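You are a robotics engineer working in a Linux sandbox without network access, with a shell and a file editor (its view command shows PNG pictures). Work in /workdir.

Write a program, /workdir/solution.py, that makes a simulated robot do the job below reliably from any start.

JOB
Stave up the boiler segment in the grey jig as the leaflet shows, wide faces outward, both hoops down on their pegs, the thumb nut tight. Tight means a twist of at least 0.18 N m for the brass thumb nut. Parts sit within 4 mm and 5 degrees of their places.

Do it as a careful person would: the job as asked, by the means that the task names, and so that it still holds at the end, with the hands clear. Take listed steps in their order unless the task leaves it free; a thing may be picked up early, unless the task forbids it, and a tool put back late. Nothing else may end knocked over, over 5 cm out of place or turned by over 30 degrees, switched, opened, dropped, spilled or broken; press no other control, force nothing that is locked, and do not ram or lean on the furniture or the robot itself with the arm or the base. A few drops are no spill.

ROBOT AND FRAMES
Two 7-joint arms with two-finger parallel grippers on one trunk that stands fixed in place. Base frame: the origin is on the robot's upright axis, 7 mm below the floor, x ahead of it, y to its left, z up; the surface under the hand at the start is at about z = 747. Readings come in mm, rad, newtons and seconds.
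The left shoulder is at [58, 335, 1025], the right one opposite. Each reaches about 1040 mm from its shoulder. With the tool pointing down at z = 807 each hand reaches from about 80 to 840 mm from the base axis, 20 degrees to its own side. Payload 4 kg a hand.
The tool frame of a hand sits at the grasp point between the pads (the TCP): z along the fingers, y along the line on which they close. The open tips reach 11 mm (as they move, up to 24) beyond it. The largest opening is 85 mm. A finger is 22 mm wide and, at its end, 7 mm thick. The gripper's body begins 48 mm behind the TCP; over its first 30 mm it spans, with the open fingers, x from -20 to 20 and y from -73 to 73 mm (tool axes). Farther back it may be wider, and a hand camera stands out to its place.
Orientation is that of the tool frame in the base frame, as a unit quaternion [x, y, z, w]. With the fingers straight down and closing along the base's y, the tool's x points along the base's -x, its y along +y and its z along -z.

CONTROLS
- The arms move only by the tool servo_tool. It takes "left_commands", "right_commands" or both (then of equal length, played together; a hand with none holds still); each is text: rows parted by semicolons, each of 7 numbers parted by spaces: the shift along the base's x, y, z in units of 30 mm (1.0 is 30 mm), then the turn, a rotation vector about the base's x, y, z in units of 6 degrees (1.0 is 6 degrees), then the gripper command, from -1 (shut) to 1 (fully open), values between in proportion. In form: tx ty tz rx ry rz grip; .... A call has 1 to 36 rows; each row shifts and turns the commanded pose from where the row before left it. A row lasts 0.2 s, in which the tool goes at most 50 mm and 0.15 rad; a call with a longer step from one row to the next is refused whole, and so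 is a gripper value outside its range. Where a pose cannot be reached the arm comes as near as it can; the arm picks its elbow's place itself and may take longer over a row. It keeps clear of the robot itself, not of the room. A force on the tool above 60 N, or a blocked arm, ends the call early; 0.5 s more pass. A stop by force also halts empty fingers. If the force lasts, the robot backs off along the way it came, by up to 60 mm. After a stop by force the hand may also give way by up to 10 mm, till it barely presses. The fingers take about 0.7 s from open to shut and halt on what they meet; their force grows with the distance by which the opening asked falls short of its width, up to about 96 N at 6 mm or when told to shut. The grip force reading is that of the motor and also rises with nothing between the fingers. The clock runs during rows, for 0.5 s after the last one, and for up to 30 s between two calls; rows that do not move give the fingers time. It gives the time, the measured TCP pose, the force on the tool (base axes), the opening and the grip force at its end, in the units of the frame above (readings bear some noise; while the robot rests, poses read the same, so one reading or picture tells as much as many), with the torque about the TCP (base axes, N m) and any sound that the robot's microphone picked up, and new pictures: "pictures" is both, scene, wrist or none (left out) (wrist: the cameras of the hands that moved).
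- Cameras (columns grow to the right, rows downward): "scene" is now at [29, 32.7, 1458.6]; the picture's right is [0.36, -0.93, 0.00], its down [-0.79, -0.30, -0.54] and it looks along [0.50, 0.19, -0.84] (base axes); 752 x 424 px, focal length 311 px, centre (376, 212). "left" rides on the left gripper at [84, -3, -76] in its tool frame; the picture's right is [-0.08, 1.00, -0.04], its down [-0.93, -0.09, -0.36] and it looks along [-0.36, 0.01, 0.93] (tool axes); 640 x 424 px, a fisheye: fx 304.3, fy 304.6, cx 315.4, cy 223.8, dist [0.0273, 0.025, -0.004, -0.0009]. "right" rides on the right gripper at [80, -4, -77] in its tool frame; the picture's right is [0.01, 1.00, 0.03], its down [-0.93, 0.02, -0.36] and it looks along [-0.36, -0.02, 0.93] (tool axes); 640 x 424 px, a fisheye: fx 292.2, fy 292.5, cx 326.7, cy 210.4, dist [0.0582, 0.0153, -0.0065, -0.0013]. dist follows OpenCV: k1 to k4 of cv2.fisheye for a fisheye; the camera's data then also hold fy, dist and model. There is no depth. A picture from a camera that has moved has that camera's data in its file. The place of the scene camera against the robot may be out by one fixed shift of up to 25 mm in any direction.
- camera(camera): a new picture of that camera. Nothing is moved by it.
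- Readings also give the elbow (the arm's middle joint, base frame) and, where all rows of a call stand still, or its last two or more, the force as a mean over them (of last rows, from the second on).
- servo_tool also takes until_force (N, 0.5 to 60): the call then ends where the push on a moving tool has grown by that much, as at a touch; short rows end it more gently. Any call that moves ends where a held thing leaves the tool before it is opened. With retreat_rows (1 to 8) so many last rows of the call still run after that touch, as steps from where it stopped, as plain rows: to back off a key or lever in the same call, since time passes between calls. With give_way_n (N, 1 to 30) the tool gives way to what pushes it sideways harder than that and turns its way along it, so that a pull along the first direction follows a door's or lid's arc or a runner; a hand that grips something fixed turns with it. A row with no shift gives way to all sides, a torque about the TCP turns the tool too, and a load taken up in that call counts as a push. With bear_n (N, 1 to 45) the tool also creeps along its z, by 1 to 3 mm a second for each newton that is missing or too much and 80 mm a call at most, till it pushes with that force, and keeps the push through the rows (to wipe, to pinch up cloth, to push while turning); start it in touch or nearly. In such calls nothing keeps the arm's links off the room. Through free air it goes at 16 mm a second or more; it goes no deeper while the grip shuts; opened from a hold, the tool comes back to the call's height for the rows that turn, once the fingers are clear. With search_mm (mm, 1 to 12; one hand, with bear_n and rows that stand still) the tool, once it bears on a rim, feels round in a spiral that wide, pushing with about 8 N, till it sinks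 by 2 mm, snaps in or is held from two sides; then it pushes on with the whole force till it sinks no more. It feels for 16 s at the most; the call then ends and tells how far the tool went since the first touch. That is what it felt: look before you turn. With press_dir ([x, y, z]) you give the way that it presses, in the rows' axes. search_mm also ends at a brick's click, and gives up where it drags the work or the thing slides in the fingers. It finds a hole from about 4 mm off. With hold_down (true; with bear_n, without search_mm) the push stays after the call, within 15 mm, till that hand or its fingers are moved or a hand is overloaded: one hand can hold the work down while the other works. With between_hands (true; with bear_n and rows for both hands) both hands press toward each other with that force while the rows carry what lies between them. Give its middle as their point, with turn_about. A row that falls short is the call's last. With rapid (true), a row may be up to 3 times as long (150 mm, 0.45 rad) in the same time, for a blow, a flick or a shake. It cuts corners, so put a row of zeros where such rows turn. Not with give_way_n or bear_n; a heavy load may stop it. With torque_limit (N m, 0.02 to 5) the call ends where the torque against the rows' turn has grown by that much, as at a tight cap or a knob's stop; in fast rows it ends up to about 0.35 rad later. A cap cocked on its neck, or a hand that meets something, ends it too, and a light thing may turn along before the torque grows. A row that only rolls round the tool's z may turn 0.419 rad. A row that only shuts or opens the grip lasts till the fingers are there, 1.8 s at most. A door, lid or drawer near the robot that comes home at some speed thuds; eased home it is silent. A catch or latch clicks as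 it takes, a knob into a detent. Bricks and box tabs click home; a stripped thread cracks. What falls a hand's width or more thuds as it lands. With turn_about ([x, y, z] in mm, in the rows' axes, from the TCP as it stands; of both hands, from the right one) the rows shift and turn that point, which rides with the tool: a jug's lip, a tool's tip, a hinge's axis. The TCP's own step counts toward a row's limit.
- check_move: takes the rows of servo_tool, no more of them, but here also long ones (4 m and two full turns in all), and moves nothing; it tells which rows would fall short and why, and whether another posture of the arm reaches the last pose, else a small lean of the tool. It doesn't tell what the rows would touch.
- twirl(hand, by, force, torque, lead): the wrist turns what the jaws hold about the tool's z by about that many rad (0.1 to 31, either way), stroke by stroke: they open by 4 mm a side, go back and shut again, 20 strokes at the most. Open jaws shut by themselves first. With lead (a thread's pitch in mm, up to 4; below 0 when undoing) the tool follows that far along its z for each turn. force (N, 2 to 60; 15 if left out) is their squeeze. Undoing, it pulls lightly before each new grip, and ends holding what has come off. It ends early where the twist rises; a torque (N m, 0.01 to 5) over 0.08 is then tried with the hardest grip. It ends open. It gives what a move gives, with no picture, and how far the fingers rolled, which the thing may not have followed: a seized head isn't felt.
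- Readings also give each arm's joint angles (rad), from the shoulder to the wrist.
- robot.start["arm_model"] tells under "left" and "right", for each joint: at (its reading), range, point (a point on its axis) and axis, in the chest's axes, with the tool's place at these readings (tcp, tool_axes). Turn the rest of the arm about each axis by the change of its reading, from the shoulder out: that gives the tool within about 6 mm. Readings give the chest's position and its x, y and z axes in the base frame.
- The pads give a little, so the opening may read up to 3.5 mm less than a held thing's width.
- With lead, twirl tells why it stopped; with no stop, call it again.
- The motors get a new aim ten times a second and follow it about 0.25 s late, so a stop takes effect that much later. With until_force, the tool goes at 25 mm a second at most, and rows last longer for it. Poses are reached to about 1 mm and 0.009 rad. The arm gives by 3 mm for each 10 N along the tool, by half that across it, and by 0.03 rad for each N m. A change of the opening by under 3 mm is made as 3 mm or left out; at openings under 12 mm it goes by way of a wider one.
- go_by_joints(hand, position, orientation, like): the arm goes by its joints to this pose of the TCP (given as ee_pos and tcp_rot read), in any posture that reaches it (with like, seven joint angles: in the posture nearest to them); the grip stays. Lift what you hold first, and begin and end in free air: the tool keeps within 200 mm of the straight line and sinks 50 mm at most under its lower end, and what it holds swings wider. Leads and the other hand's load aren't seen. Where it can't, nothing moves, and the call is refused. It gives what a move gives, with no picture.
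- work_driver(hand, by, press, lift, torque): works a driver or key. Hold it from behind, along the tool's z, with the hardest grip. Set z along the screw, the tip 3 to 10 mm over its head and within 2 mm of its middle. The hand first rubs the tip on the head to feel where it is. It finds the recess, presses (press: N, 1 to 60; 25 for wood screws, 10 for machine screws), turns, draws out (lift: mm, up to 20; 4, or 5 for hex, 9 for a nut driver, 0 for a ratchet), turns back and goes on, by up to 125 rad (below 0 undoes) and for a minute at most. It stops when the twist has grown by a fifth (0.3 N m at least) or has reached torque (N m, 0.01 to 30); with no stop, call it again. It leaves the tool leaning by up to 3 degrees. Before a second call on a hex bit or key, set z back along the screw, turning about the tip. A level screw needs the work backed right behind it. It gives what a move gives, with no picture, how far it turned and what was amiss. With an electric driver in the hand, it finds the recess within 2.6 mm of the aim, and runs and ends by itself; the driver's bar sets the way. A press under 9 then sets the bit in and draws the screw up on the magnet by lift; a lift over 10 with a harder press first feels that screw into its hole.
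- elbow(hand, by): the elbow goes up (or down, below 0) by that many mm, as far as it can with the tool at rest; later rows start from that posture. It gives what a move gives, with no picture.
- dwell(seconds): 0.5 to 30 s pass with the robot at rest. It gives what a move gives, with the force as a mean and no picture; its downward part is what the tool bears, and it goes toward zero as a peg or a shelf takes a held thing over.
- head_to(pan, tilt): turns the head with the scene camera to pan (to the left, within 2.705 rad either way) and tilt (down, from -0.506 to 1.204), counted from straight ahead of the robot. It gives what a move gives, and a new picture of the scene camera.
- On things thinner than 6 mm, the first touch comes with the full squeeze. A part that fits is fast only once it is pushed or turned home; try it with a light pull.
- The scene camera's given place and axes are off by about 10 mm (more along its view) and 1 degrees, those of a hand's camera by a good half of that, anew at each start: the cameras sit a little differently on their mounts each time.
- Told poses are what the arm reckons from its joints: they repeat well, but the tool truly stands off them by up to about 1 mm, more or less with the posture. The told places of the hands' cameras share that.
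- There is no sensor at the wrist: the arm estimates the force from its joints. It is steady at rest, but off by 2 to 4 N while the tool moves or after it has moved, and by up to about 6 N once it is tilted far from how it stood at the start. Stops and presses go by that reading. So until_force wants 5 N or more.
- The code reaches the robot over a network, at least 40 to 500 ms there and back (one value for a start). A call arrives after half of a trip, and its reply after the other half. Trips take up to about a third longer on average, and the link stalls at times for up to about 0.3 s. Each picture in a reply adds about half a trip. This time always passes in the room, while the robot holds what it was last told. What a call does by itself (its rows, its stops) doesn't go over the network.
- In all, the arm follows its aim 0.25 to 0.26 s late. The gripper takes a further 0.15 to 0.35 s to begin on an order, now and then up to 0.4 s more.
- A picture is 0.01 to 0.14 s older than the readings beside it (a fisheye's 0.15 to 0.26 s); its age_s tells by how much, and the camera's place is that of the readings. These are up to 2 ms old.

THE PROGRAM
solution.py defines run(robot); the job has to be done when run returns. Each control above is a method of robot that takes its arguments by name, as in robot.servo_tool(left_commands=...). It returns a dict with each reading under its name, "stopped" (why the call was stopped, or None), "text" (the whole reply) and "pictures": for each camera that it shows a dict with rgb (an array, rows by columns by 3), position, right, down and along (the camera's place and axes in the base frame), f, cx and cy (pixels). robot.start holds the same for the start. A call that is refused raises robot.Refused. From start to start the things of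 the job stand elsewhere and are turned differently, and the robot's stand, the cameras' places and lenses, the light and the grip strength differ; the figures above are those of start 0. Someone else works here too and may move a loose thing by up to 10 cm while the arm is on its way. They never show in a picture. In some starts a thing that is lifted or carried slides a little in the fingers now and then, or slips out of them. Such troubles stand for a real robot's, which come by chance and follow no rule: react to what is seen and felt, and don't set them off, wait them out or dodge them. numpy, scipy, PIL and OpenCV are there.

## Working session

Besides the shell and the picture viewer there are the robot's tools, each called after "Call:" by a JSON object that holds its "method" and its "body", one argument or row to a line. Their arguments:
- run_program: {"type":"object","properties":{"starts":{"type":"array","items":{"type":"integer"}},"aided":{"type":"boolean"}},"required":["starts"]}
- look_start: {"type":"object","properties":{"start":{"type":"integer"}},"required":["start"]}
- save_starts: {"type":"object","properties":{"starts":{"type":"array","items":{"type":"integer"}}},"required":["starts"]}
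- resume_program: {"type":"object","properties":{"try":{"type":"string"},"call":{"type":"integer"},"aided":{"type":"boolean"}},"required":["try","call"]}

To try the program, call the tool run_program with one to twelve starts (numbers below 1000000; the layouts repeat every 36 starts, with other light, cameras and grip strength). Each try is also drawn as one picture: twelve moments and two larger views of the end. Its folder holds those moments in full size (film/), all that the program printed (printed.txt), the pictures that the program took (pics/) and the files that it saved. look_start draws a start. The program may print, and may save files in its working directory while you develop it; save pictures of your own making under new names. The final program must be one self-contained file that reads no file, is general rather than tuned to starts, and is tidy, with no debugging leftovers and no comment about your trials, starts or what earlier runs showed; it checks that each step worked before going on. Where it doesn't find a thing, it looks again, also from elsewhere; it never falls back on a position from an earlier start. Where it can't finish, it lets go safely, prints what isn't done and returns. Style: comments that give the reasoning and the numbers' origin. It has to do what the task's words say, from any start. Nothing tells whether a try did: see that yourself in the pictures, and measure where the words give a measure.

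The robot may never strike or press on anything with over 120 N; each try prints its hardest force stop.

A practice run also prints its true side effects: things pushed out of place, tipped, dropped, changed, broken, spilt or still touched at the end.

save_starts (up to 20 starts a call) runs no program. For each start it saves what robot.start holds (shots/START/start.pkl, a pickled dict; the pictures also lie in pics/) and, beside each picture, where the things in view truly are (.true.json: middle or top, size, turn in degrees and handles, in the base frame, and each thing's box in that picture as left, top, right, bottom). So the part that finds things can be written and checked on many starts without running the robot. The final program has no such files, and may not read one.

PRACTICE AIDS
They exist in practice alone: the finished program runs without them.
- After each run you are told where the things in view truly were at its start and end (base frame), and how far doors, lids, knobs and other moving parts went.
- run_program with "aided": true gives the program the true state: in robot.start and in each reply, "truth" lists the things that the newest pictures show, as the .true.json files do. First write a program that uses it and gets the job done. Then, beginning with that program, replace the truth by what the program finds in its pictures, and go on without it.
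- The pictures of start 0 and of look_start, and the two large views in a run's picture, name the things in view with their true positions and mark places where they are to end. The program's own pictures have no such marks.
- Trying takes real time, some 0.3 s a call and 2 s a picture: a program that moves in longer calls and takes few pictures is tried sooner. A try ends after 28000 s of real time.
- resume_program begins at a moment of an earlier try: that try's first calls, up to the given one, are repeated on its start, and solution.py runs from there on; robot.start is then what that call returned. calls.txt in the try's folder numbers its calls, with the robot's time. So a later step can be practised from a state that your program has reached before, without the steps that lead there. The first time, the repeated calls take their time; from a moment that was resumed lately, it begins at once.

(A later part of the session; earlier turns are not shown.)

View /tmp/v/a.png

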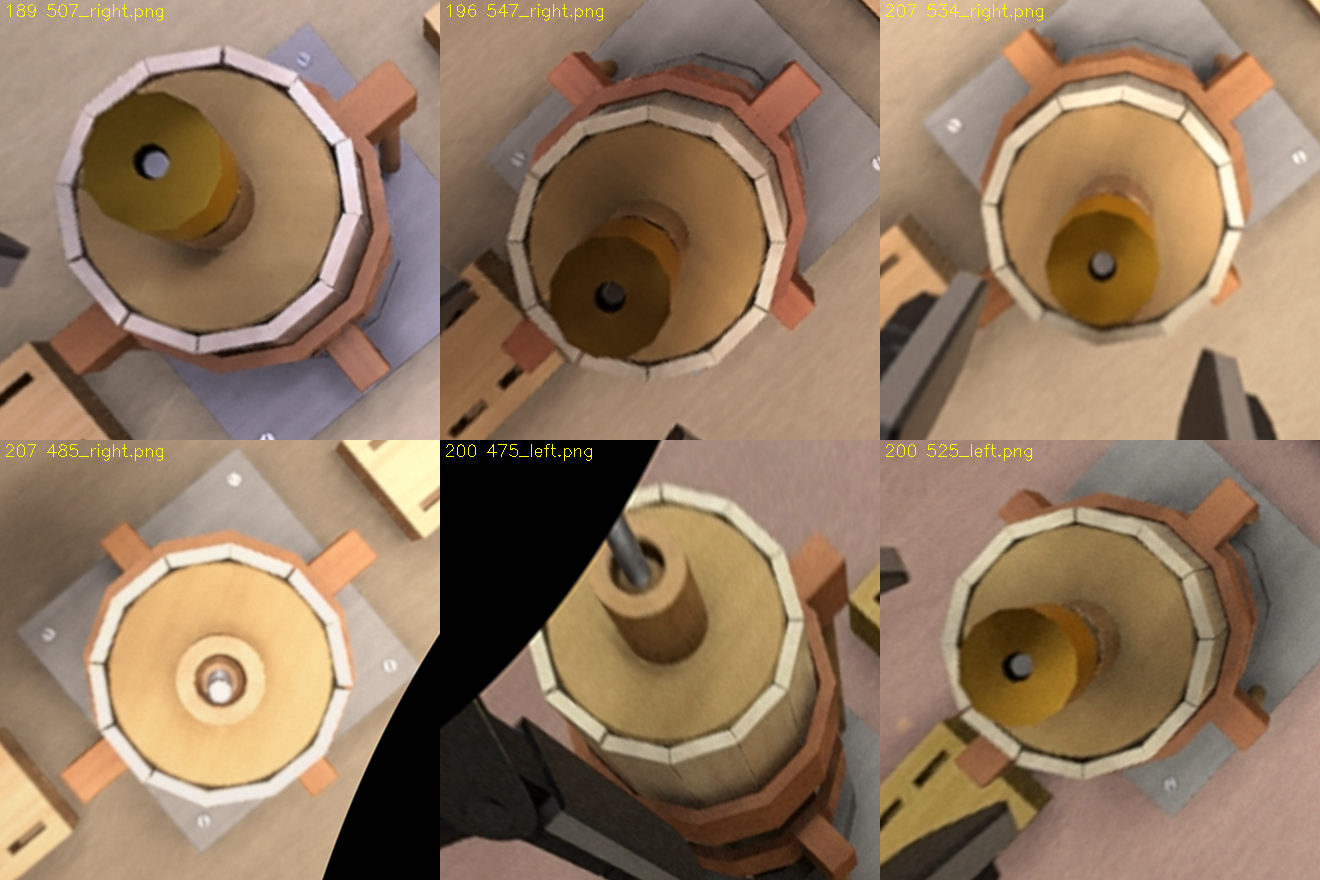

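```bash
cd /workdir; md5sum solution.py dev/final_041.py; cat dev/strip.py; ls; ls -d */041* 2>/dev/null
```

```text
26f2894c2d34bc579b513bef417a8a34  solution.py
26f2894c2d34bc579b513bef417a8a34  dev/final_041.py
"""strip.py out run first last step [cols]: contact sheet of a try's hand pictures"""
import sys,glob,os,cv2,numpy as np
out,run=sys.argv[1:3]; a,b,st=map(int,sys.argv[3:6]); cols=int(sys.argv[6]) if len(sys.argv)>6 else 5
P=sorted((int(os.path.basename(p).split('_')[0]),p) for p in glob.glob(f'/workdir/runs/{run}/pics/*.png'))
ims=[]
for n,p in [x for x in P if a<=x[0]<=b][::st]:
    im=cv2.resize(cv2.imread(p)[20:380,110:530],(315,270),interpolation=cv2.INTER_AREA); cv2.putText(im,str(n),(4,16),0,.55,(0,255,255),2); ims.append(im)
ims+=[ims[0]*0]*(-len(ims)%cols); cv2.imwrite(out,np.vstack([np.hstack(ims[i:i+cols]) for i in range(0,len(ims),cols)]))
dev
pics
runs
shots
solution.py
src
start0
runs/041_start144
runs/041_start178
runs/041_start183
runs/041_start185
runs/041_start187
runs/041_start189
runs/041_start191
runs/041_start193
runs/041_start194
runs/041_start196
runs/041_start200
runs/041_start207
```

```bash
cd /workdir; mkdir -p /tmp/v; for s in 191 200 207; do echo == $s; ls runs/041_start$s; ls runs/041_start$s/pics | grep png | tr '\n' ' '; echo; wc -l runs/041_start$s/calls.txt; done; sed -n 120,165p runs/041_start191/calls.txt | cut -c1-140
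```

```text
== 191
calls.txt
film
film.png
pics
printed.txt
solution.py
000_left.png 000_right.png 000_scene.png 006_left.png 009_left.png 011_left.png 014_left.png 017_left.png 023_right.png 025_right.png 028_right.png 030_right.png 033_right.png 036_right.png 038_right.png 042_left.png 045_left.png 048_left.png 056_left.png 063_left.png 066_left.png 073_left.png 080_left.png 082_left.png 090_left.png 102_left.png 105_left.png 111_left.png 124_left.png 126_left.png 133_left.png 145_left.png 148_left.png 155_left.png 167_left.png 169_left.png 173_left.png 176_left.png 178_left.png 180_left.png 182_left.png 184_left.png 187_left.png 189_left.png 191_left.png 193_left.png 196_left.png 202_left.png 214_left.png 216_left.png 223_left.png 235_left.png 237_left.png 245_left.png 256_left.png 258_left.png 265_left.png 277_left.png 279_left.png 285_left.png 297_left.png 299_left.png 308_left.png 311_left.png 313_left.png 315_left.png 317_left.png 319_left.png 322_left.png 324_left.png 326_left.png 328_left.png 330_left.png 336_left.png 348_left.png 350_left.png 356_left.png 368_left.png 370_left.png 376_left.png 388_left.png 391_left.png 393_left.png 395_left.png 403_left.png 405_left.png 408_left.png 410_left.png 416_left.png 422_left.png 425_left.png 427_left.png 429_left.png 432_left.png 438_left.png 442_left.png 447_left.png 449_left.png 451_left.png 453_left.png 468_left.png 470_left.png 473_left.png 475_left.png 477_left.png 483_left.png 487_left.png 492_left.png 494_left.png 496_left.png 499_left.png 513_left.png 515_left.png 517_left.png 519_left.png 522_left.png 528_left.png 564_left.png 
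511 runs/041_start191/calls.txt
== 200
calls.txt
film
film.png
pics
printed.txt
solution.py
000_left.png 000_right.png 000_scene.png 006_left.png 009_left.png 011_left.png 014_left.png 017_left.png 023_right.png 025_right.png 028_right.png 030_right.png 033_right.png 036_right.png 038_right.png 042_left.png 045_left.png 048_left.png 055_left.png 063_left.png 066_left.png 073_left.png 080_left.png 083_left.png 090_left.png 102_left.png 105_left.png 111_left.png 124_left.png 126_left.png 133_left.png 145_left.png 148_left.png 154_left.png 166_left.png 169_left.png 175_left.png 187_left.png 190_left.png 196_left.png 208_left.png 210_left.png 218_left.png 230_left.png 232_left.png 239_left.png 250_left.png 253_left.png 259_left.png 271_left.png 273_left.png 279_left.png 291_left.png 293_left.png 299_left.png 311_left.png 313_left.png 320_left.png 331_left.png 334_left.png 337_left.png 339_left.png 341_left.png 347_left.png 353_left.png 357_left.png 359_left.png 361_left.png 363_left.png 369_left.png 378_left.png 380_left.png 382_left.png 384_left.png 399_left.png 401_left.png 403_left.png 406_left.png 408_left.png 414_left.png 422_left.png 424_left.png 427_left.png 429_left.png 444_left.png 446_left.png 448_left.png 450_left.png 452_left.png 462_left.png 465_left.png 467_left.png 469_left.png 471_left.png 473_left.png 475_left.png 477_left.png 479_left.png 482_left.png 485_left.png 491_left.png 525_left.png 
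473 runs/041_start200/calls.txt
== 207
calls.txt
film
film.png
pics
printed.txt
solution.py
000_left.png 000_right.png 000_scene.png 006_left.png 009_left.png 011_left.png 014_left.png 016_left.png 020_right.png 023_right.png 025_right.png 028_right.png 030_right.png 033_right.png 035_right.png 039_left.png 042_left.png 045_left.png 052_left.png 060_left.png 063_left.png 070_left.png 077_left.png 079_left.png 087_left.png 099_left.png 102_left.png 108_left.png 121_left.png 123_left.png 130_left.png 142_left.png 145_left.png 151_left.png 163_left.png 166_left.png 172_left.png 184_left.png 187_left.png 193_left.png 205_left.png 208_left.png 215_left.png 227_left.png 229_left.png 236_left.png 247_left.png 250_left.png 256_left.png 268_left.png 270_left.png 276_left.png 288_left.png 290_left.png 296_left.png 310_left.png 312_left.png 315_left.png 317_left.png 319_left.png 325_left.png 337_left.png 340_left.png 342_left.png 344_left.png 346_left.png 353_left.png 359_left.png 362_left.png 364_left.png 366_left.png 370_right.png 380_right.png 382_right.png 384_right.png 386_right.png 389_right.png 391_right.png 393_right.png 395_right.png 398_left.png 401_left.png 405_right.png 411_right.png 420_right.png 422_right.png 424_right.png 426_right.png 441_right.png 443_right.png 445_right.png 447_right.png 449_right.png 456_right.png 464_right.png 466_right.png 468_right.png 470_right.png 485_right.png 487_right.png 489_right.png 491_right.png 493_right.png 499_right.png 534_right.png 
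483 runs/041_start207/calls.txt
120 311.1 s camera
121 312.7 s servo_tool
122 314.9 s servo_tool
123 316.4 s servo_tool
124 318.0 s servo_tool
125 324.4 s servo_tool
126 324.9 s camera
127 326.3 s servo_tool
128 329.9 s servo_tool
129 333.3 s servo_tool
130 334.6 s servo_tool
131 336.2 s servo_tool
132 338.2 s servo_tool
133 339.3 s servo_tool
134 341.0 s servo_tool
135 343.2 s servo_tool
136 345.2 s servo_tool
137 345.6 s camera
138 351.6 s servo_tool
139 352.0 s camera
140 353.9 s servo_tool
141 356.1 s servo_tool
142 358.3 s servo_tool
143 358.8 s camera
144 362.0 s servo_tool
145 362.4 s camera
146 367.8 s servo_tool
147 368.2 s camera
148 371.2 s servo_tool
149 371.6 s camera
150 374.2 s servo_tool
151 374.7 s camera
152 377.6 s servo_tool
153 378.1 s camera
154 405.3 s servo_tool
155 405.8 s camera
156 408.5 s servo_tool
157 409.0 s camera
158 413.2 s servo_tool
159 413.6 s camera
160 419.2 s servo_tool
161 419.7 s camera
162 428.9 s servo_tool
163 429.3 s camera
164 430.8 s servo_tool
165 433.1 s servo_tool
```

```bash
cd /workdir/dev; python3 strip.py /tmp/v/a.png 041_start191 155 216 1 6; python3 strip.py /tmp/v/b.png 041_start191 285 350 1 6; python3 strip.py /tmp/v/c.png 041_start200 444 525 1 6; python3 strip.py /tmp/v/d.png 041_start207 340 426 1 6
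```

```text
(no output)
```

View /tmp/v/a.png

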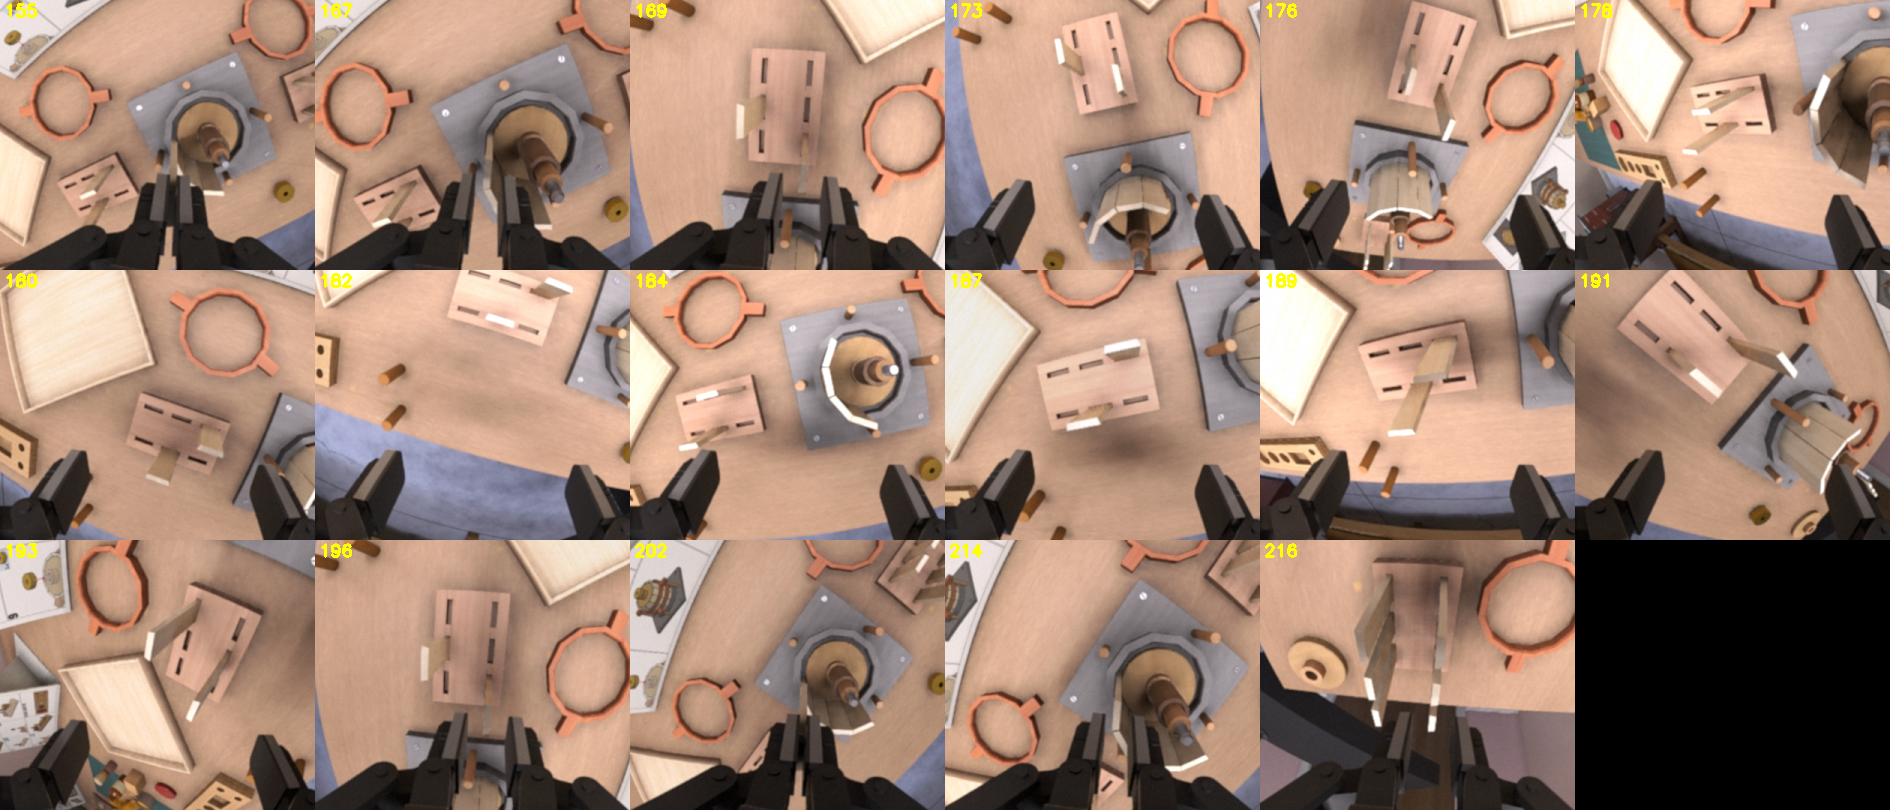

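View /tmp/v/b.png

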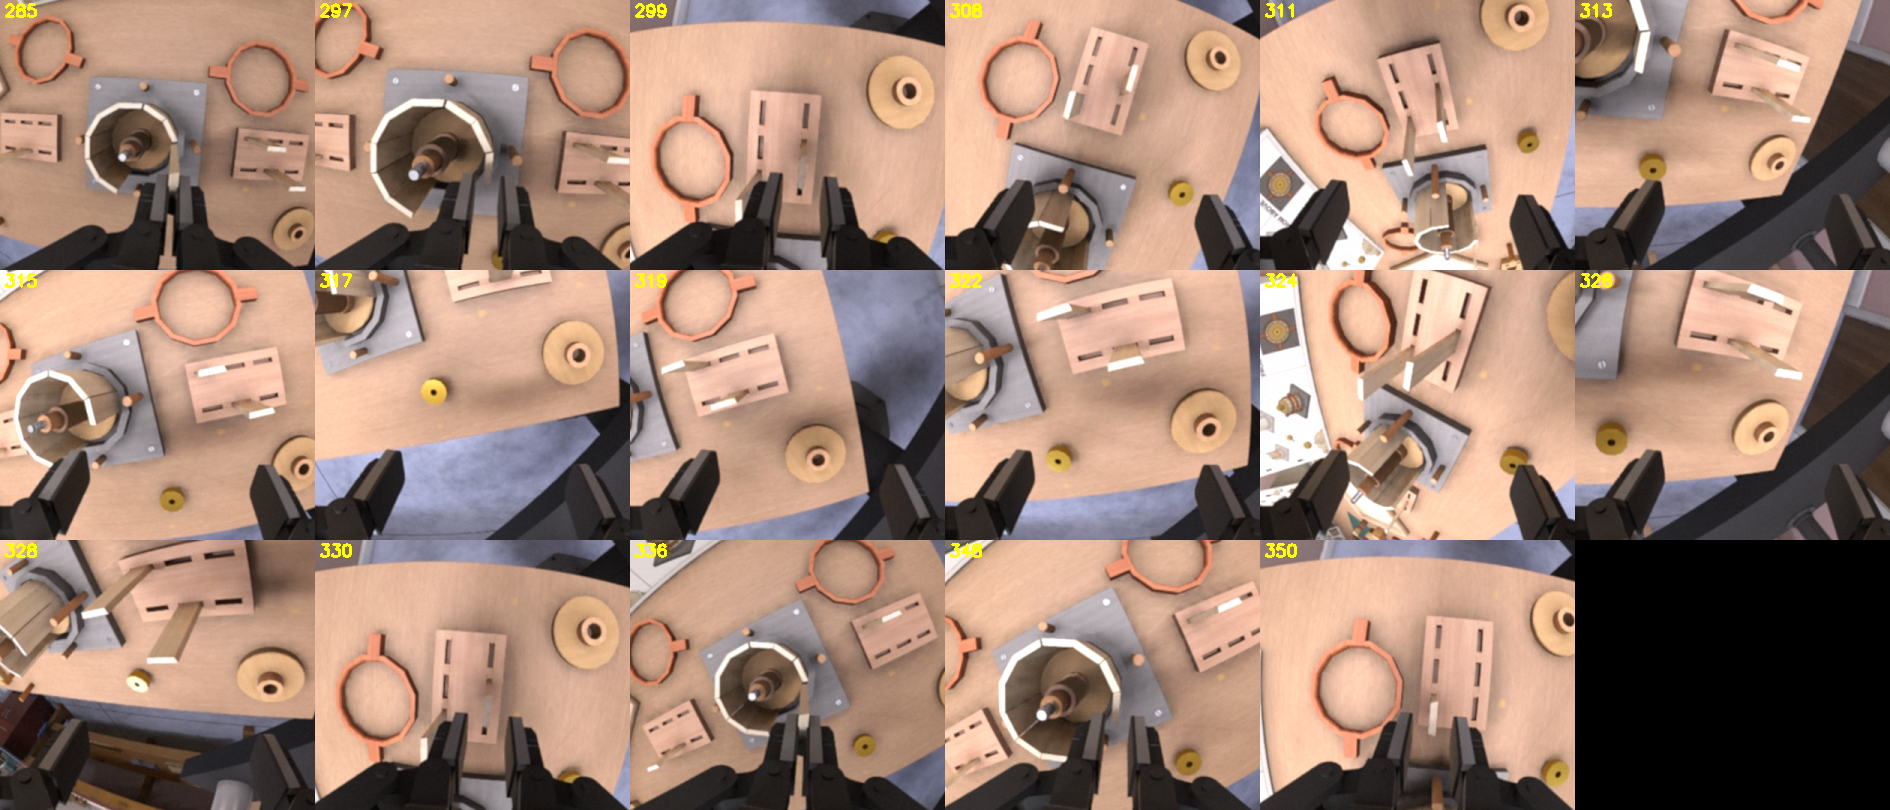

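View /tmp/v/c.png

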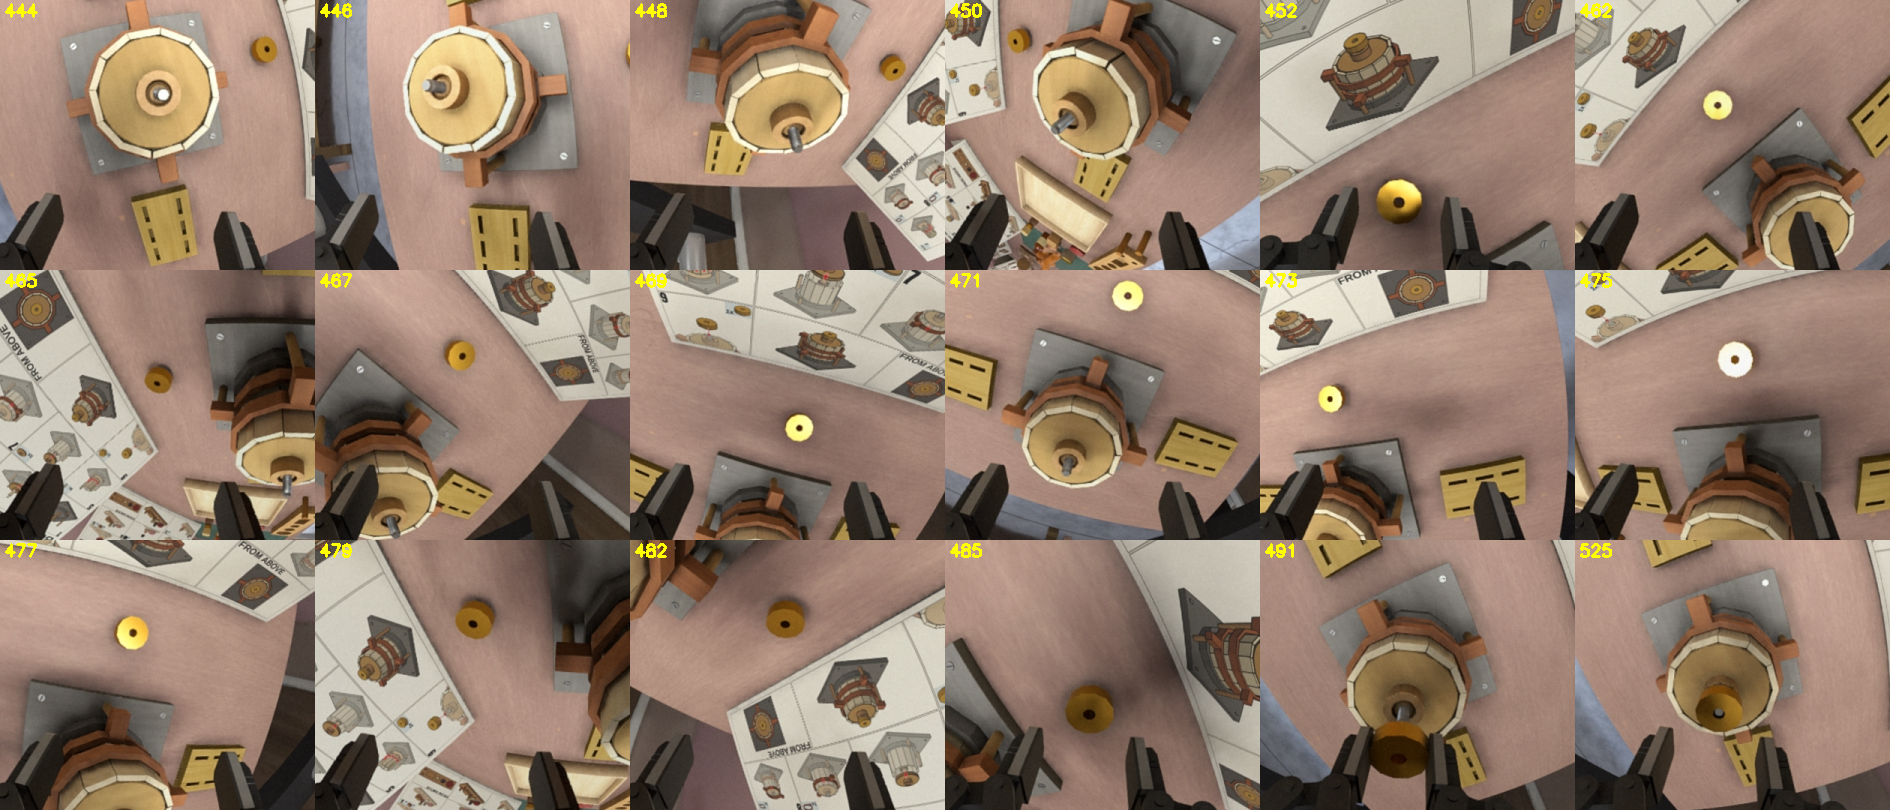

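View /tmp/v/d.png

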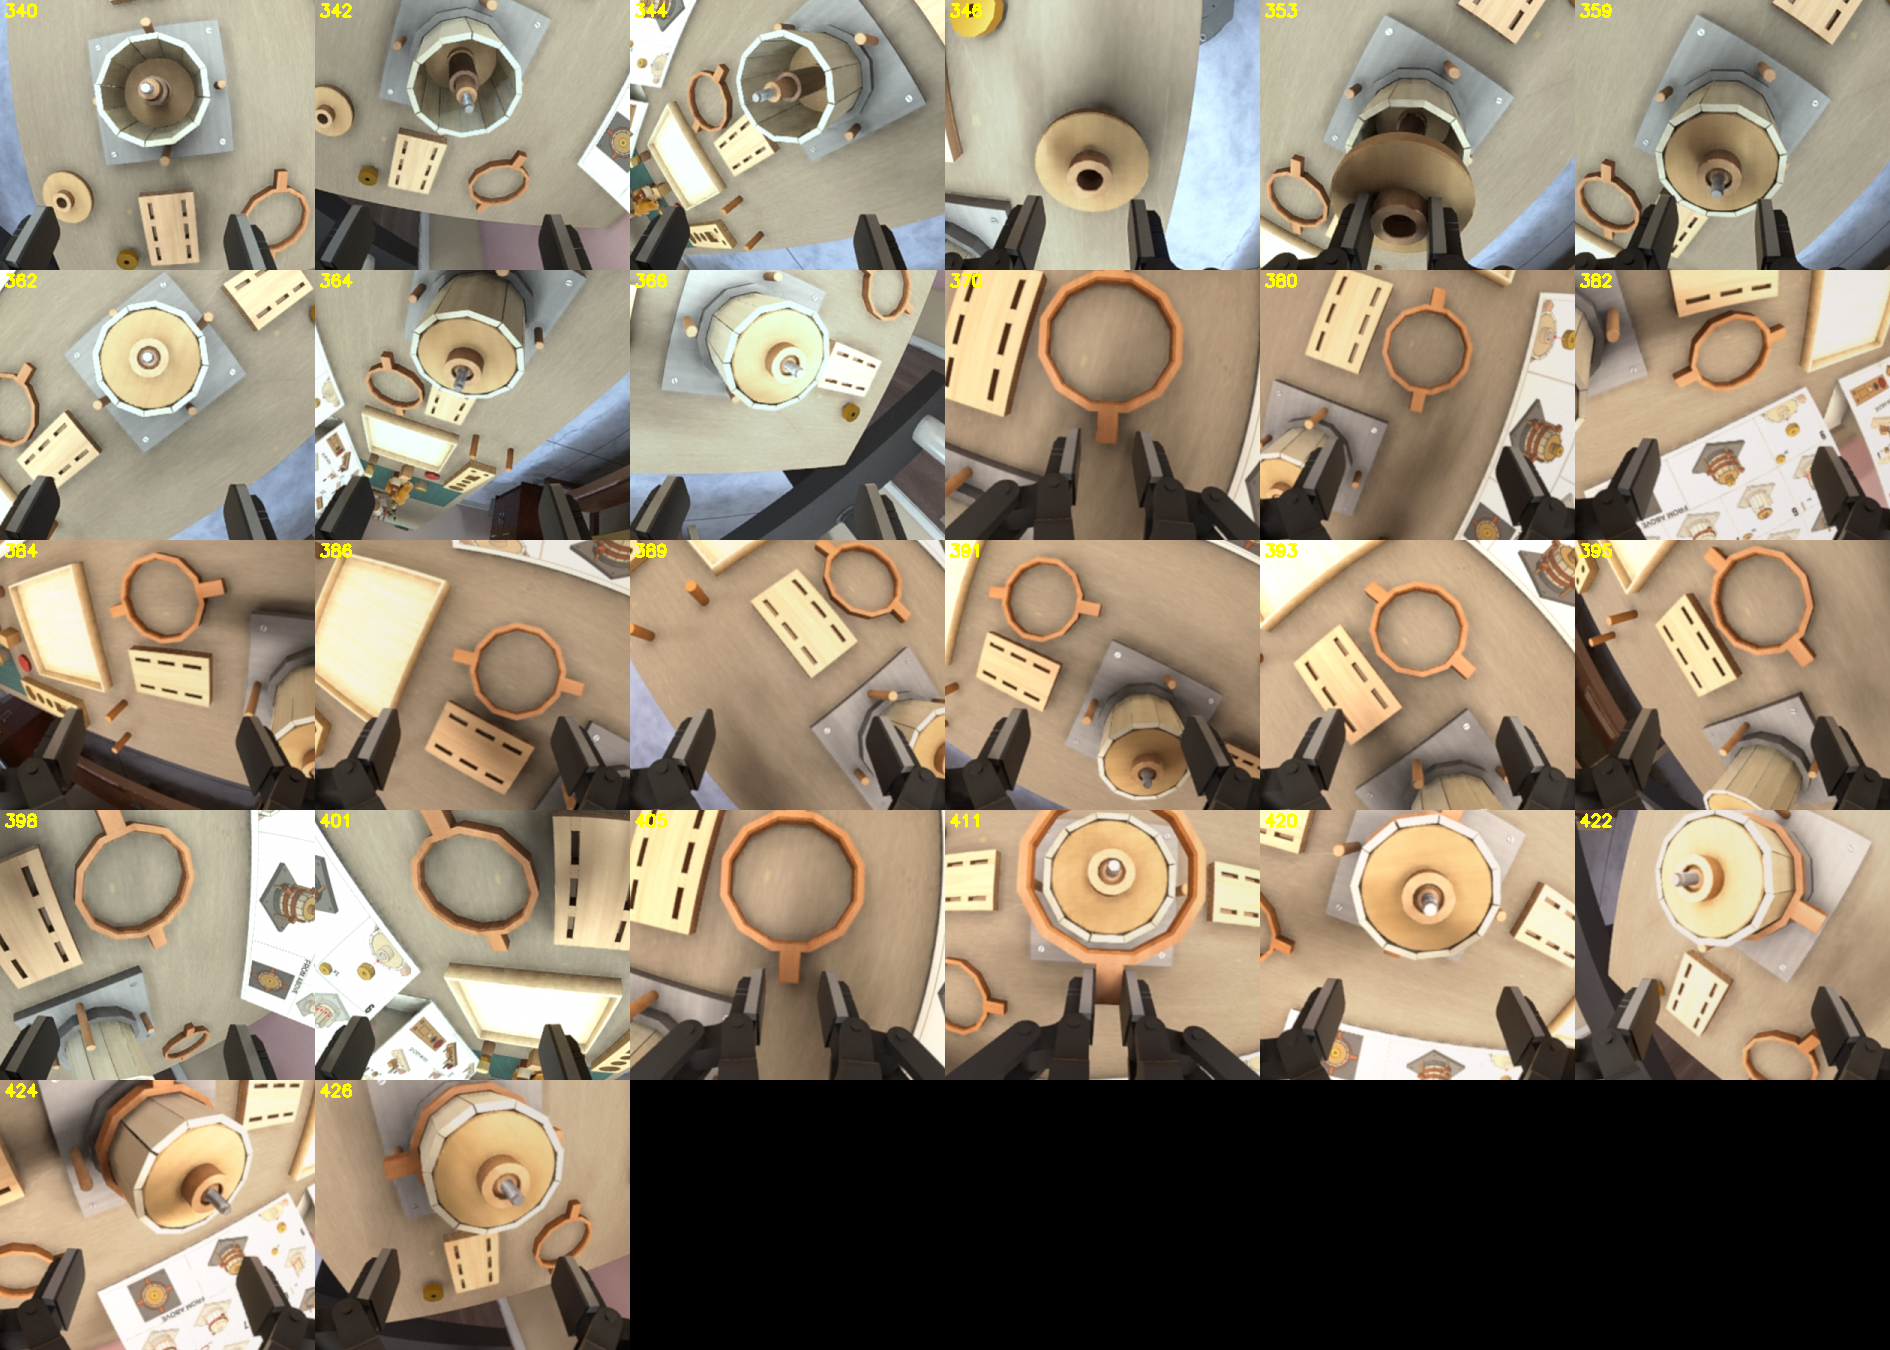

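```bash
cd /workdir; grep -n "^def \|^class \|    def " solution.py | sed -n 1,260p | awk -F: '{printf "%s:%s | ", $1, $2}' | sed 's/  */ /g' | cut -c1-9000; echo; for s in 194 196; do echo == $s; ls runs/041_start$s/pics | grep png | sed 's/.png//' | tr '\n' ' '; echo; done
```

```text
20:class Failed(Exception) | 24:class Lost(Exception) | 27: def __init__(self, place) | 36:def frame(axes=np.eye(3), origin=(0, 0, 0)) | 42:def shift(vector) | 46:def turn(vector, about=(0, 0, 0)) | 52:def turn_between(start, end) | 57:def inverse(pose) | 61:def apply(pose, points) | 65:def norm(vectors) | 69:def unit(vectors) | 73:def heading(degrees) | 77:def bearing(vector) | 81:def wrap(degrees) | 85:def angle(a, b) | 89:def swing(a, b) | 98:def polygon(sides, apothem) | 104:def rectangle(half_x, half_y) | 108:class Solid | 111: def __init__(self, bottom, top, outline, hole=0.0, at=(0, 0)) | 123: def _rims(self, factor) | 138: def _uprights(self, feet) | 142: def edges(self, eye) | 151: def hides(self, points, eye, skin) | 153: def span(room, rate) | 167: def distance(self, points) | 182:class Ridge(Solid) | 185: def edges(self, eye) | 190:class Shape | 193: def __init__(self, name, period, solids) | 234:class Thing | 237: def __init__(self, shape, pose, size) | 241: def at(self, pose) | 244: def world(self, points) | 247: def local(self, points) | 251: def origin(self) | 255: def axis(self) | 259: def stands(self) | 263: def middle(self) | 267: def hull(self) | 271: def end_for_end(self) | 274: def resting(self, attitude) | 279: def hides(self, points, eye, skin=0.15) | 290: def edges(self, eye, others=()) | 299: def distance(self, points) | 308:def fingertip(opening) | 313:def finger_balls(opening) | 342:def sample(image, pixels, how=cv2.INTER_LINEAR) | 347:class Offset | 350: def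 __init__(self) | 354:class View | 357: def __init__(self, picture, mount, tool, opening) | 367: def _clear_part(self, tool, opening) | 381: def pose(self) | 385: def eye(self) | 388: def project(self, points) | 397: def shows(self, points) | 400: def edge_map(self, blur, known) | 418: def nearest_edges(self, pixels, normals, reach) | 435: def match(self, thing, others, reach) | 451:class Freedom | 455: def __init__(self, target, shifts, turns, basis=None, size=0.0) | 461: def effect(self, thing, view, points, rates) | 473: def move(self, step) | 483:def fit(things, views, freedoms, others=(), reaches=(4, 3, 2, 1.5)) | 505:def outlined(thing, views, others) | 518:def fitted_top(stave, views, others, leans=(0,)) | 527:def refined(thing, views, others) | 548:def bevel(stave, view) | 563:def drifts(views) | 568:class EdgeSpace | 576: def __init__(self, views, patch, half, cell, known=(), quorum=2) | 584: def level(self, index) | 606: def scores(self, thing, heights) | 622: def search(self, thing, poses, count, heights=(0,)) | 656:def pointing(yaw, lean=(0, 0, 0)) | 661:def yaw_and_lean(tool) | 666:def between(start, end, part) | 671:def ramp(value, begin, limit) | 677:class Link | 680: def __init__(self, robot) | 683: def call(self, control, **arguments) | 692:class Arm | 695: def __init__(self, link, side) | 707: def reading(self, name) | 711: def tool(self) | 715: def width(self) | 719: def carried(self) | 722: def posture(self, tools) | 739: def strain(self, tools) | 747: def commands(self, rows) | 751: def follow(self, path, step=ROW_MM, rest=0, **options) | 779: def unwind(self) | 785: def check_load(self) | 792: def _take_up_aim(self, text, poses) | 802: def go(self, tool, step, **options) | 805: def nudge(self, vector, step=ROW_MM, **options) | 808: def carry(self, pose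, step, **options) | 812: def grip(self, opening) | 816: def view(self) | 822:class Bench | 825: def __init__(self, robot) | 834: def size(self) | 838: def top(self) | 843: def level(self) | 846: def all(self, shape) | 849: def besides(self, thing) | 854: def clearance(self, tools, balls, ignore=()) | 864: def trespass(self, tools, opening) | 874: def bulk(self, arm) | 882: def route(self, arm, start, end) | 893: def bottom(tool) | 896: def raised(tool, height) | 908: def climb(tool, first, last) | 911: def lowest_level(first, last) | 941: def travel(self, arm, tool, opening=None) | 949: def move(self, arm, tool, opening=None) | 962: def rise_clear(self, arm, least=0) | 968: def park(self, arm) | 974: def viewpoint(self, target, distance, unlike) | 997: def look_at(self, target, distance, unlike=()) | 1005: def aligned_view(self, arm) | 1011: def first_views(self) | 1020: def find_jig(self) | 1035: def face_jig(self) | 1040: def calibration_poses(self, arm) | 1058: def lock_on(self, view) | 1066: def calibrate(self, views) | 1100:def tumbled(thing) | 1117:def nearest(views, thing, count) | 1122:class Eyes(Bench) | 1125: def collides(self, thing, depth=3) | 1134: def standing(self, shape, space, count) | 1151: def survey(self) | 1187: def review(self, stave, views) | 1193: def confirm(self, thing, *views) | 1211: def look_around(self, target, distance, count) | 1217: def inspect(self, guess) | 1235: def look_over(self, thing) | 1243: def take_note(self, thing, seen) | 1247: def upright_staves(self, views, place) | 1251: def merit(guess) | 1267: def guesses_near(self, thing, place, heights, expected) | 1290: def search_for(self, thing, place, goals) | 1311: def locate(self, thing, goal) | 1323:class Grip | 1329: def __init__(self, tips, width, cost, shallow=False) | 1334: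 def moved(self, pose) | 1338:def tilted_tips(x, floor, tilt) | 1346:def round_grips(radius, floor, tilts, yaws=range(0, 360, 30)) | 1353:def face_grips(size, last=False) | 1371:def edge_grips(size) | 1380:def lug_grips(size, tilts=(0, 10, 20, 30, 40), yaws=(0, 180)) | 1389:def wall_grips(size) | 1396:def moving_grips(thing) | 1412:def upright(pose) | 1416:class Errand | 1421: def __init__(self, grips, goals, rise, tolls=0) | 1426:class Plan | 1429: def __init__(self, cost=np.inf, arm=None, grip=None, goal=None) | 1433:class Hands(Eyes) | 1438: def awkwardness(self, arm, tools, opening, rise, thing, pads) | 1443: def over_bench(balls) | 1463: def plan(self, thing, errand, pose=None) | 1483: def stops(self, thing, attitude) | 1492: def relay(self, thing, errand, attitude) | 1502: def pressing_poses(self, arm, point, rise, thing) | 1516: def roominess(self, thing, vector) | 1523: def shoves(self, thing) | 1545: def pick(self, thing, plan) | 1549: def grasp(above=0) | 1581: def reach_round(self, thing, errand) | 1590: def measure_load(self, arm) | 1596: def fitted(slide, doubt) | 1617: def release(self, arm, spare, pose) | 1625: def set_down(self, arm, goal) | 1640: def lay_aside(self, arm) | 1653: def stand_back(self) | 1664: def shove(self, thing) | 1676: def together(self, vector, **options) | 1684: def next_move(self, things, errand) | 1716:class Job(Hands) | 1719: def in_jig(self, height, yaw=0) | 1722: def seat(self, way) | 1725: def loose(self, shape) | 1728: def sits(self, thing, goals, slack=3, lean=4.5) | 1741: def add(self, shape, errand, put, order=None, **limits) | 1747: def easiest_first() | 1776: def attempt(self, thing, plan, rise, put) | 1796: def check_seated(self, arm, thing, goal, felt, **limits) | 1803: def lower(self, arm, goal, force=10) | 1808: def feel_in(self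, arm, force, width) | 1813: def slide_on(self, arm, goal, rise) | 1829: def add_to_post(self, shape, height, floor, tilts) | 1834: def add_lower_former(self) | 1838: def add_sleeve(self) | 1841: def add_upper_former(self) | 1847: def ring(self) | 1850: def taken(self, seat) | 1853: def closes_gap(self, seat) | 1857: def stave_errand(self, way) | 1861: def put_stave(self, arm, seat, rise) | 1868: def by(along, inward, up) | 1895: def stave_order(self, ways) | 1900: def in_the_way(stave) | 1911: def straighten(self, stave, seat) | 1930: def check_ring(self) | 1951: def add_staves(self) | 1963: def plan_pressing(self, hoop, goal, rise) | 1981: def press_hoop(self, hoop, goal, force) | 2005: def put_hoop(self, arm, goal, rise) | 2020: def add_hoop(self, peg, yaw) | 2033: def put_nut(self, arm, goal, rise) | 2041: def turn_nut(self, arm, height) | 2057: def screw_down(self, nut, errand) | 2072: def add_nut(self) | 2083:def run(robot) | 

== 194
000_left 000_right 000_scene 006_left 009_left 011_left 014_left 016_left 022_right 024_right 027_right 029_right 032_right 035_right 037_right 041_left 044_left 047_left 054_left 062_left 065_left 072_left 081_left 084_left 091_left 103_left 106_left 112_left 125_left 127_left 134_left 146_left 149_left 155_left 167_left 170_left 177_left 189_left 192_left 198_left 210_left 212_left 220_left 232_left 234_left 241_left 252_left 254_left 261_left 273_left 275_left 281_left 293_left 295_left 301_left 313_left 315_left 322_left 333_left 336_left 338_left 340_left 356_right 358_right 360_right 362_right 364_right 366_right 368_right 370_right 375_right 377_right 379_right 381_right 383_right 385_right 387_right 390_right 392_right 394_right 396_right 402_right 409_right 412_right 414_right 416_right 424_right 426_right 428_right 431_right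 437_right 445_right 447_right 449_right 451_right 466_right 468_right 470_right 472_right 475_right 481_right 489_right 491_right 493_right 495_right 510_right 512_right 514_right 516_right 520_left 526_left 567_left 
== 196
000_left 000_right 000_scene 006_left 009_left 011_left 014_left 016_left 021_right 024_right 026_right 029_right 032_right 035_right 037_right 041_left 044_left 047_left 054_left 061_left 064_left 071_left 078_left 081_left 088_left 100_left 103_left 109_left 122_left 126_right 132_right 144_right 147_right 153_right 165_right 168_right 174_right 186_right 189_right 195_right 205_right 207_right 209_right 211_right 214_right 220_right 232_right 234_right 241_right 252_right 255_right 261_right 273_right 275_right 281_right 293_right 295_right 301_right 313_right 315_right 321_right 333_right 335_right 341_right 353_right 356_right 358_right 360_right 362_right 367_right 369_right 371_right 373_right 375_right 377_right 380_right 382_right 384_right 386_right 388_right 394_right 401_right 404_right 406_right 408_right 410_right 416_right 421_right 426_right 428_right 430_right 432_right 447_right 449_right 454_left 456_left 459_right 465_right 469_right 474_right 476_right 479_right 481_right 496_right 498_right 500_right 502_right 504_right 510_right 547_right 
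```

```bash
cd /workdir; echo 191; sed -n 243,262p runs/041_start191/calls.txt; echo 200; sed -n 398,415p runs/041_start200/calls.txt; echo 207; sed -n 316,334p runs/041_start207/calls.txt
```

```text
191
243 605.7 s servo_tool
244 607.3 s servo_tool
245 612.9 s servo_tool
246 613.4 s camera
247 615.0 s servo_tool
248 618.6 s servo_tool
249 621.9 s servo_tool
250 623.3 s servo_tool
251 624.9 s servo_tool
252 626.6 s servo_tool
253 627.8 s servo_tool
254 629.5 s servo_tool
255 631.5 s servo_tool
256 633.7 s servo_tool
257 634.2 s camera
258 638.7 s servo_tool
259 639.2 s camera
260 640.6 s servo_tool
261 643.0 s servo_tool
262 644.9 s servo_tool
200
398 877.1 s camera
399 880.5 s servo_tool
400 880.8 s camera
401 887.6 s servo_tool
402 888.0 s camera
403 895.0 s servo_tool
404 895.2 s camera
405 896.4 s servo_tool
406 898.6 s servo_tool
407 900.3 s servo_tool
408 901.6 s servo_tool
409 903.3 s servo_tool
410 904.9 s servo_tool
411 907.6 s servo_tool
412 909.5 s servo_tool
413 911.3 s servo_tool
414 911.6 s camera
415 915.3 s servo_tool
207
316 592.4 s servo_tool
317 594.0 s servo_tool
318 594.0 s camera
319 596.2 s servo_tool
320 598.1 s servo_tool
321 598.1 s camera
322 600.9 s servo_tool
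323 601.0 s camera
324 605.3 s servo_tool
325 605.4 s camera
326 611.2 s servo_tool
327 617.1 s servo_tool
328 617.1 s camera
329 618.0 s servo_tool
330 620.0 s servo_tool
331 621.1 s servo_tool
332 622.3 s servo_tool
333 624.4 s servo_tool
334 625.5 s servo_tool
```

```bash
cd /workdir; sed -n 1545,1580p solution.py; sed -n 1776,1796p solution.py; sed -n 1911,1950p solution.py; sed -n 1981,2032p solution.py; cd dev; python3 strip.py /tmp/v/e.png 041_start194 322 416 1 6; python3 strip.py /tmp/v/f.png 041_start196 341 504 1 8
```

```text
    def pick(self, thing, plan):
        """Looks at the thing once more from just above, grips it and lifts it clear."""
        arm, grip = plan.arm, plan.grip

        def grasp(above=0):
            # A stave may lean in its slot; the pads right it about its foot.
            tool = (upright(thing.pose) if angle(thing.axis, Z) < 4 else thing.pose) @ grip.pose
            return shift(above * unit(Z - tool[2, 1] * tool[:3, 1])) @ tool

        ready = grasp(40)
        self.travel(arm, ready, grip.opening)
        if not self.confirm(thing, arm.view()) and thing is not self.just_found:
            raise Lost(thing.middle)
        self.just_found = None
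        arm.go(grasp(30), 12)
        if arm.go(grasp(6 * grip.shallow), 5, until_force=9) and grip.shallow:
            arm.go(grasp(-6), 1.5, until_force=7)
        # Pads that stay higher than this have come down on the thing, or would hold too little of it.
        if arm.tool[2, 3] < grasp()[2, 3] + (3 if grip.shallow else 5):
            arm.grip(grip.closing)
        if abs(arm.width - grip.width) > 3 or arm.opening != grip.closing:
            self.shunned.append(grasp())
            arm.grip(grip.opening)
            arm.go(ready, 20)
            raise Lost(thing.middle)
        miss = apply(inverse(grasp()), arm.tool[:3, 3]) * (1, 0, 1)
        arm.load, arm.held, arm.held_width = thing, inverse(grip.pose @ shift(miss)), arm.width
        self.things = self.besides(thing)
        gripped = arm.aim
        if not arm.nudge(20 * Z, 10) or (arm.tool - gripped)[2, 3] < 8:
            # A stave that is gripped askew jams in its slot, and is better taken anew than torn out.
            self.shunned.append(gripped)
            arm.go(gripped, 10)
            self.release(arm, 12, thing.pose)
            raise Failed(f"a {thing.shape.name} is stuck")

    def attempt(self, thing, plan, rise, put):
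        """Carries out one plan; without `put` the thing is only set down. Returns whether it is fitted."""
        arm = plan.arm
        try:
            self.pick(thing, plan)
            if not put:
                self.set_down(arm, plan.goal)
                return False
            self.travel(arm, shift(rise * Z) @ plan.goal @ plan.grip.pose)
            for _ in range(2):
                self.measure_load(arm)
                if put(arm, plan.goal, rise):
                    return True
                arm.nudge(Z * (plan.goal[2, 3] + rise - arm.carried[2, 3]), 8, rest=2)
        except Failed as failure:
            print(f"Trying again, since {failure}.")
        if arm.load:
            self.lay_aside(arm)
        return False

    def check_seated(self, arm, thing, goal, felt, **limits):
    def straighten(self, stave, seat):
        """Tips a stave back that leans outward or inward, with the side of the shut fingers."""
        way = seat[:3, 1] * np.sign(seat[:3, 1] @ stave.axis)
        point = stave.world(Z * (STAVE.height - 9)) + 14 * way
        cost, tool, arm = min(((costs[0], tools[0], arm) for arm in self.arms
                               for costs, tools in [self.pressing_poses(arm, point, 25, None)]),
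                              key=lambda option: option[0])
        if not np.isfinite(cost):
            return
        self.travel(arm, shift(25 * Z) @ tool, SHUT)
        stave.pose = seat
        stroke = np.array([shift(-way * far) @ tool for far in np.arange(0, 26, 0.5)])
        gaps = self.clearance(stroke, finger_balls(SHUT), [other for other in self.things if other.shape is not STAVE])
        if arm.go(tool, 5, until_force=9):
            # From a mm off, the stave falls upright by itself.
            arm.go(stroke[np.argmax(gaps < 0.8)], 1.5, rest=2)
            arm.go(tool, 3)
        self.rise_clear(arm)

    def check_ring(self):
        """Looks the ring over, since a stave may have been upset after it was set. True if it is whole and straight."""
        if any(thing.shape is HOOP for thing in self.fitted):
            # Inside a hoop the staves can no longer move.
            return True
        views, leaning = self.look_around(self.jig.world(Z * STAVE.height), 190, 3), []
        for stave in self.ring:
            seat = min(map(self.seat, SEATS), key=lambda seat: norm(seat[:3, 3] - stave.origin))
            top = fitted_top(stave.at(seat), views, self.besides(stave), (-2, 0, 2, 4, 6))
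            stave.pose, stave.support = top.pose, top.support
            if top.support < PLAIN:
                self.locate(stave, seat)
            if not self.sits(stave, [seat]):
                self.fitted.remove(stave)
            elif abs(seat[:3, 1] @ (stave.world(Z * STAVE.height) - seat[:3, 3])) > 2:
                # The mouth of a hoop gathers in no more than these 2 mm.
                leaning.append((stave, seat))
        for stave, seat in sorted(leaning, key=lambda pair: pair[0].axis @ pair[1][:3, 1]):
            self.straighten(stave, seat)
        return not leaning and not self.loose(STAVE)

    def press_hoop(self, hoop, goal, force):
        """Takes a hoop down to its pegs with both hands.

        It is a snug fit: pushed by one lug it cocks, and unless a lug is gripped it rolls about the two."""
        rise = self.in_jig(STAVE.height + 20)[2, 3] - goal[2, 3]
        tools = self.plan_pressing(hoop, goal, rise)
        holder, presser = tools
        for arm in sorted(self.arms, key=lambda arm: arm is not self.active):
            self.move(arm, shift(rise * Z) @ tools[arm], LUG + 16 if arm is holder else SHUT)
        height = (hoop.middle - hoop.at(goal).middle)[2]
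        if holder.go(hoop.pose @ inverse(goal) @ tools[holder], 5, until_force=9):
            holder.grip(SHUT)
            holder.go(shift(height * Z) @ tools[holder], 3)
            presser.go(shift(height * Z) @ tools[presser], 5, until_force=force)
            # The arms give by 0.3 mm for each newton.
            self.together(-Z * (height + 0.3 * force), until_force=force)
            height = np.mean([(arm.tool - tools[arm])[2, 3] for arm in self.arms])
            hoop.pose = shift(height * Z) @ goal
            holder.grip(LUG + 12)
        self.together(Z * (rise - height))
        for arm in self.arms:
            self.park(arm)
        self.locate(hoop, goal)

    def put_hoop(self, arm, goal, rise):
        """Sets a hoop over the staves, as far as it goes with a light push."""
        hoop, mouth = arm.load, (self.in_jig(STAVE.height) - goal)[2, 3]
        arm.carry(shift(Z * (rise - 3)) @ goal, 5)
        arm.carry(shift(Z * (mouth + 3)) @ goal, 5, until_force=7)
        if self.lower(arm, goal, 6) > mouth - 6:
            # It is either snug at the mouth, or has slid in the fingers and rides on the staves' tops.
            self.measure_load(arm)
            miss = (arm.carried - goal)[:3, 3]
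            if norm(miss[:2]) > 2 or miss[2] > mouth + 5:
                return False
        self.release(arm, 12, arm.carried)
        self.check_seated(arm, hoop, goal, False, slack=mouth + 5, lean=15)
        return True

    def add_hoop(self, peg, yaw):
        goals, mouth = [self.in_jig(peg, yaw), self.in_jig(peg, yaw + 180)], (STAVE.height - peg) * self.size
        self.add_staves()
        hoop = self.add(HOOP, Errand(lug_grips(self.size), goals, mouth + 18), self.put_hoop, slack=mouth + 5, lean=15)
        for force in (22, 28, 36, 46):
            self.press_hoop(hoop, min(goals, key=lambda goal: norm(turn_between(goal, hoop.pose))), force)
            if self.sits(hoop, goals, slack=2.2, lean=3.5):
                break
        if not self.sits(hoop, goals):
            raise Failed("a hoop does not go down to its pegs")

    # The nut -----------------------------------------------------------------------------------
```

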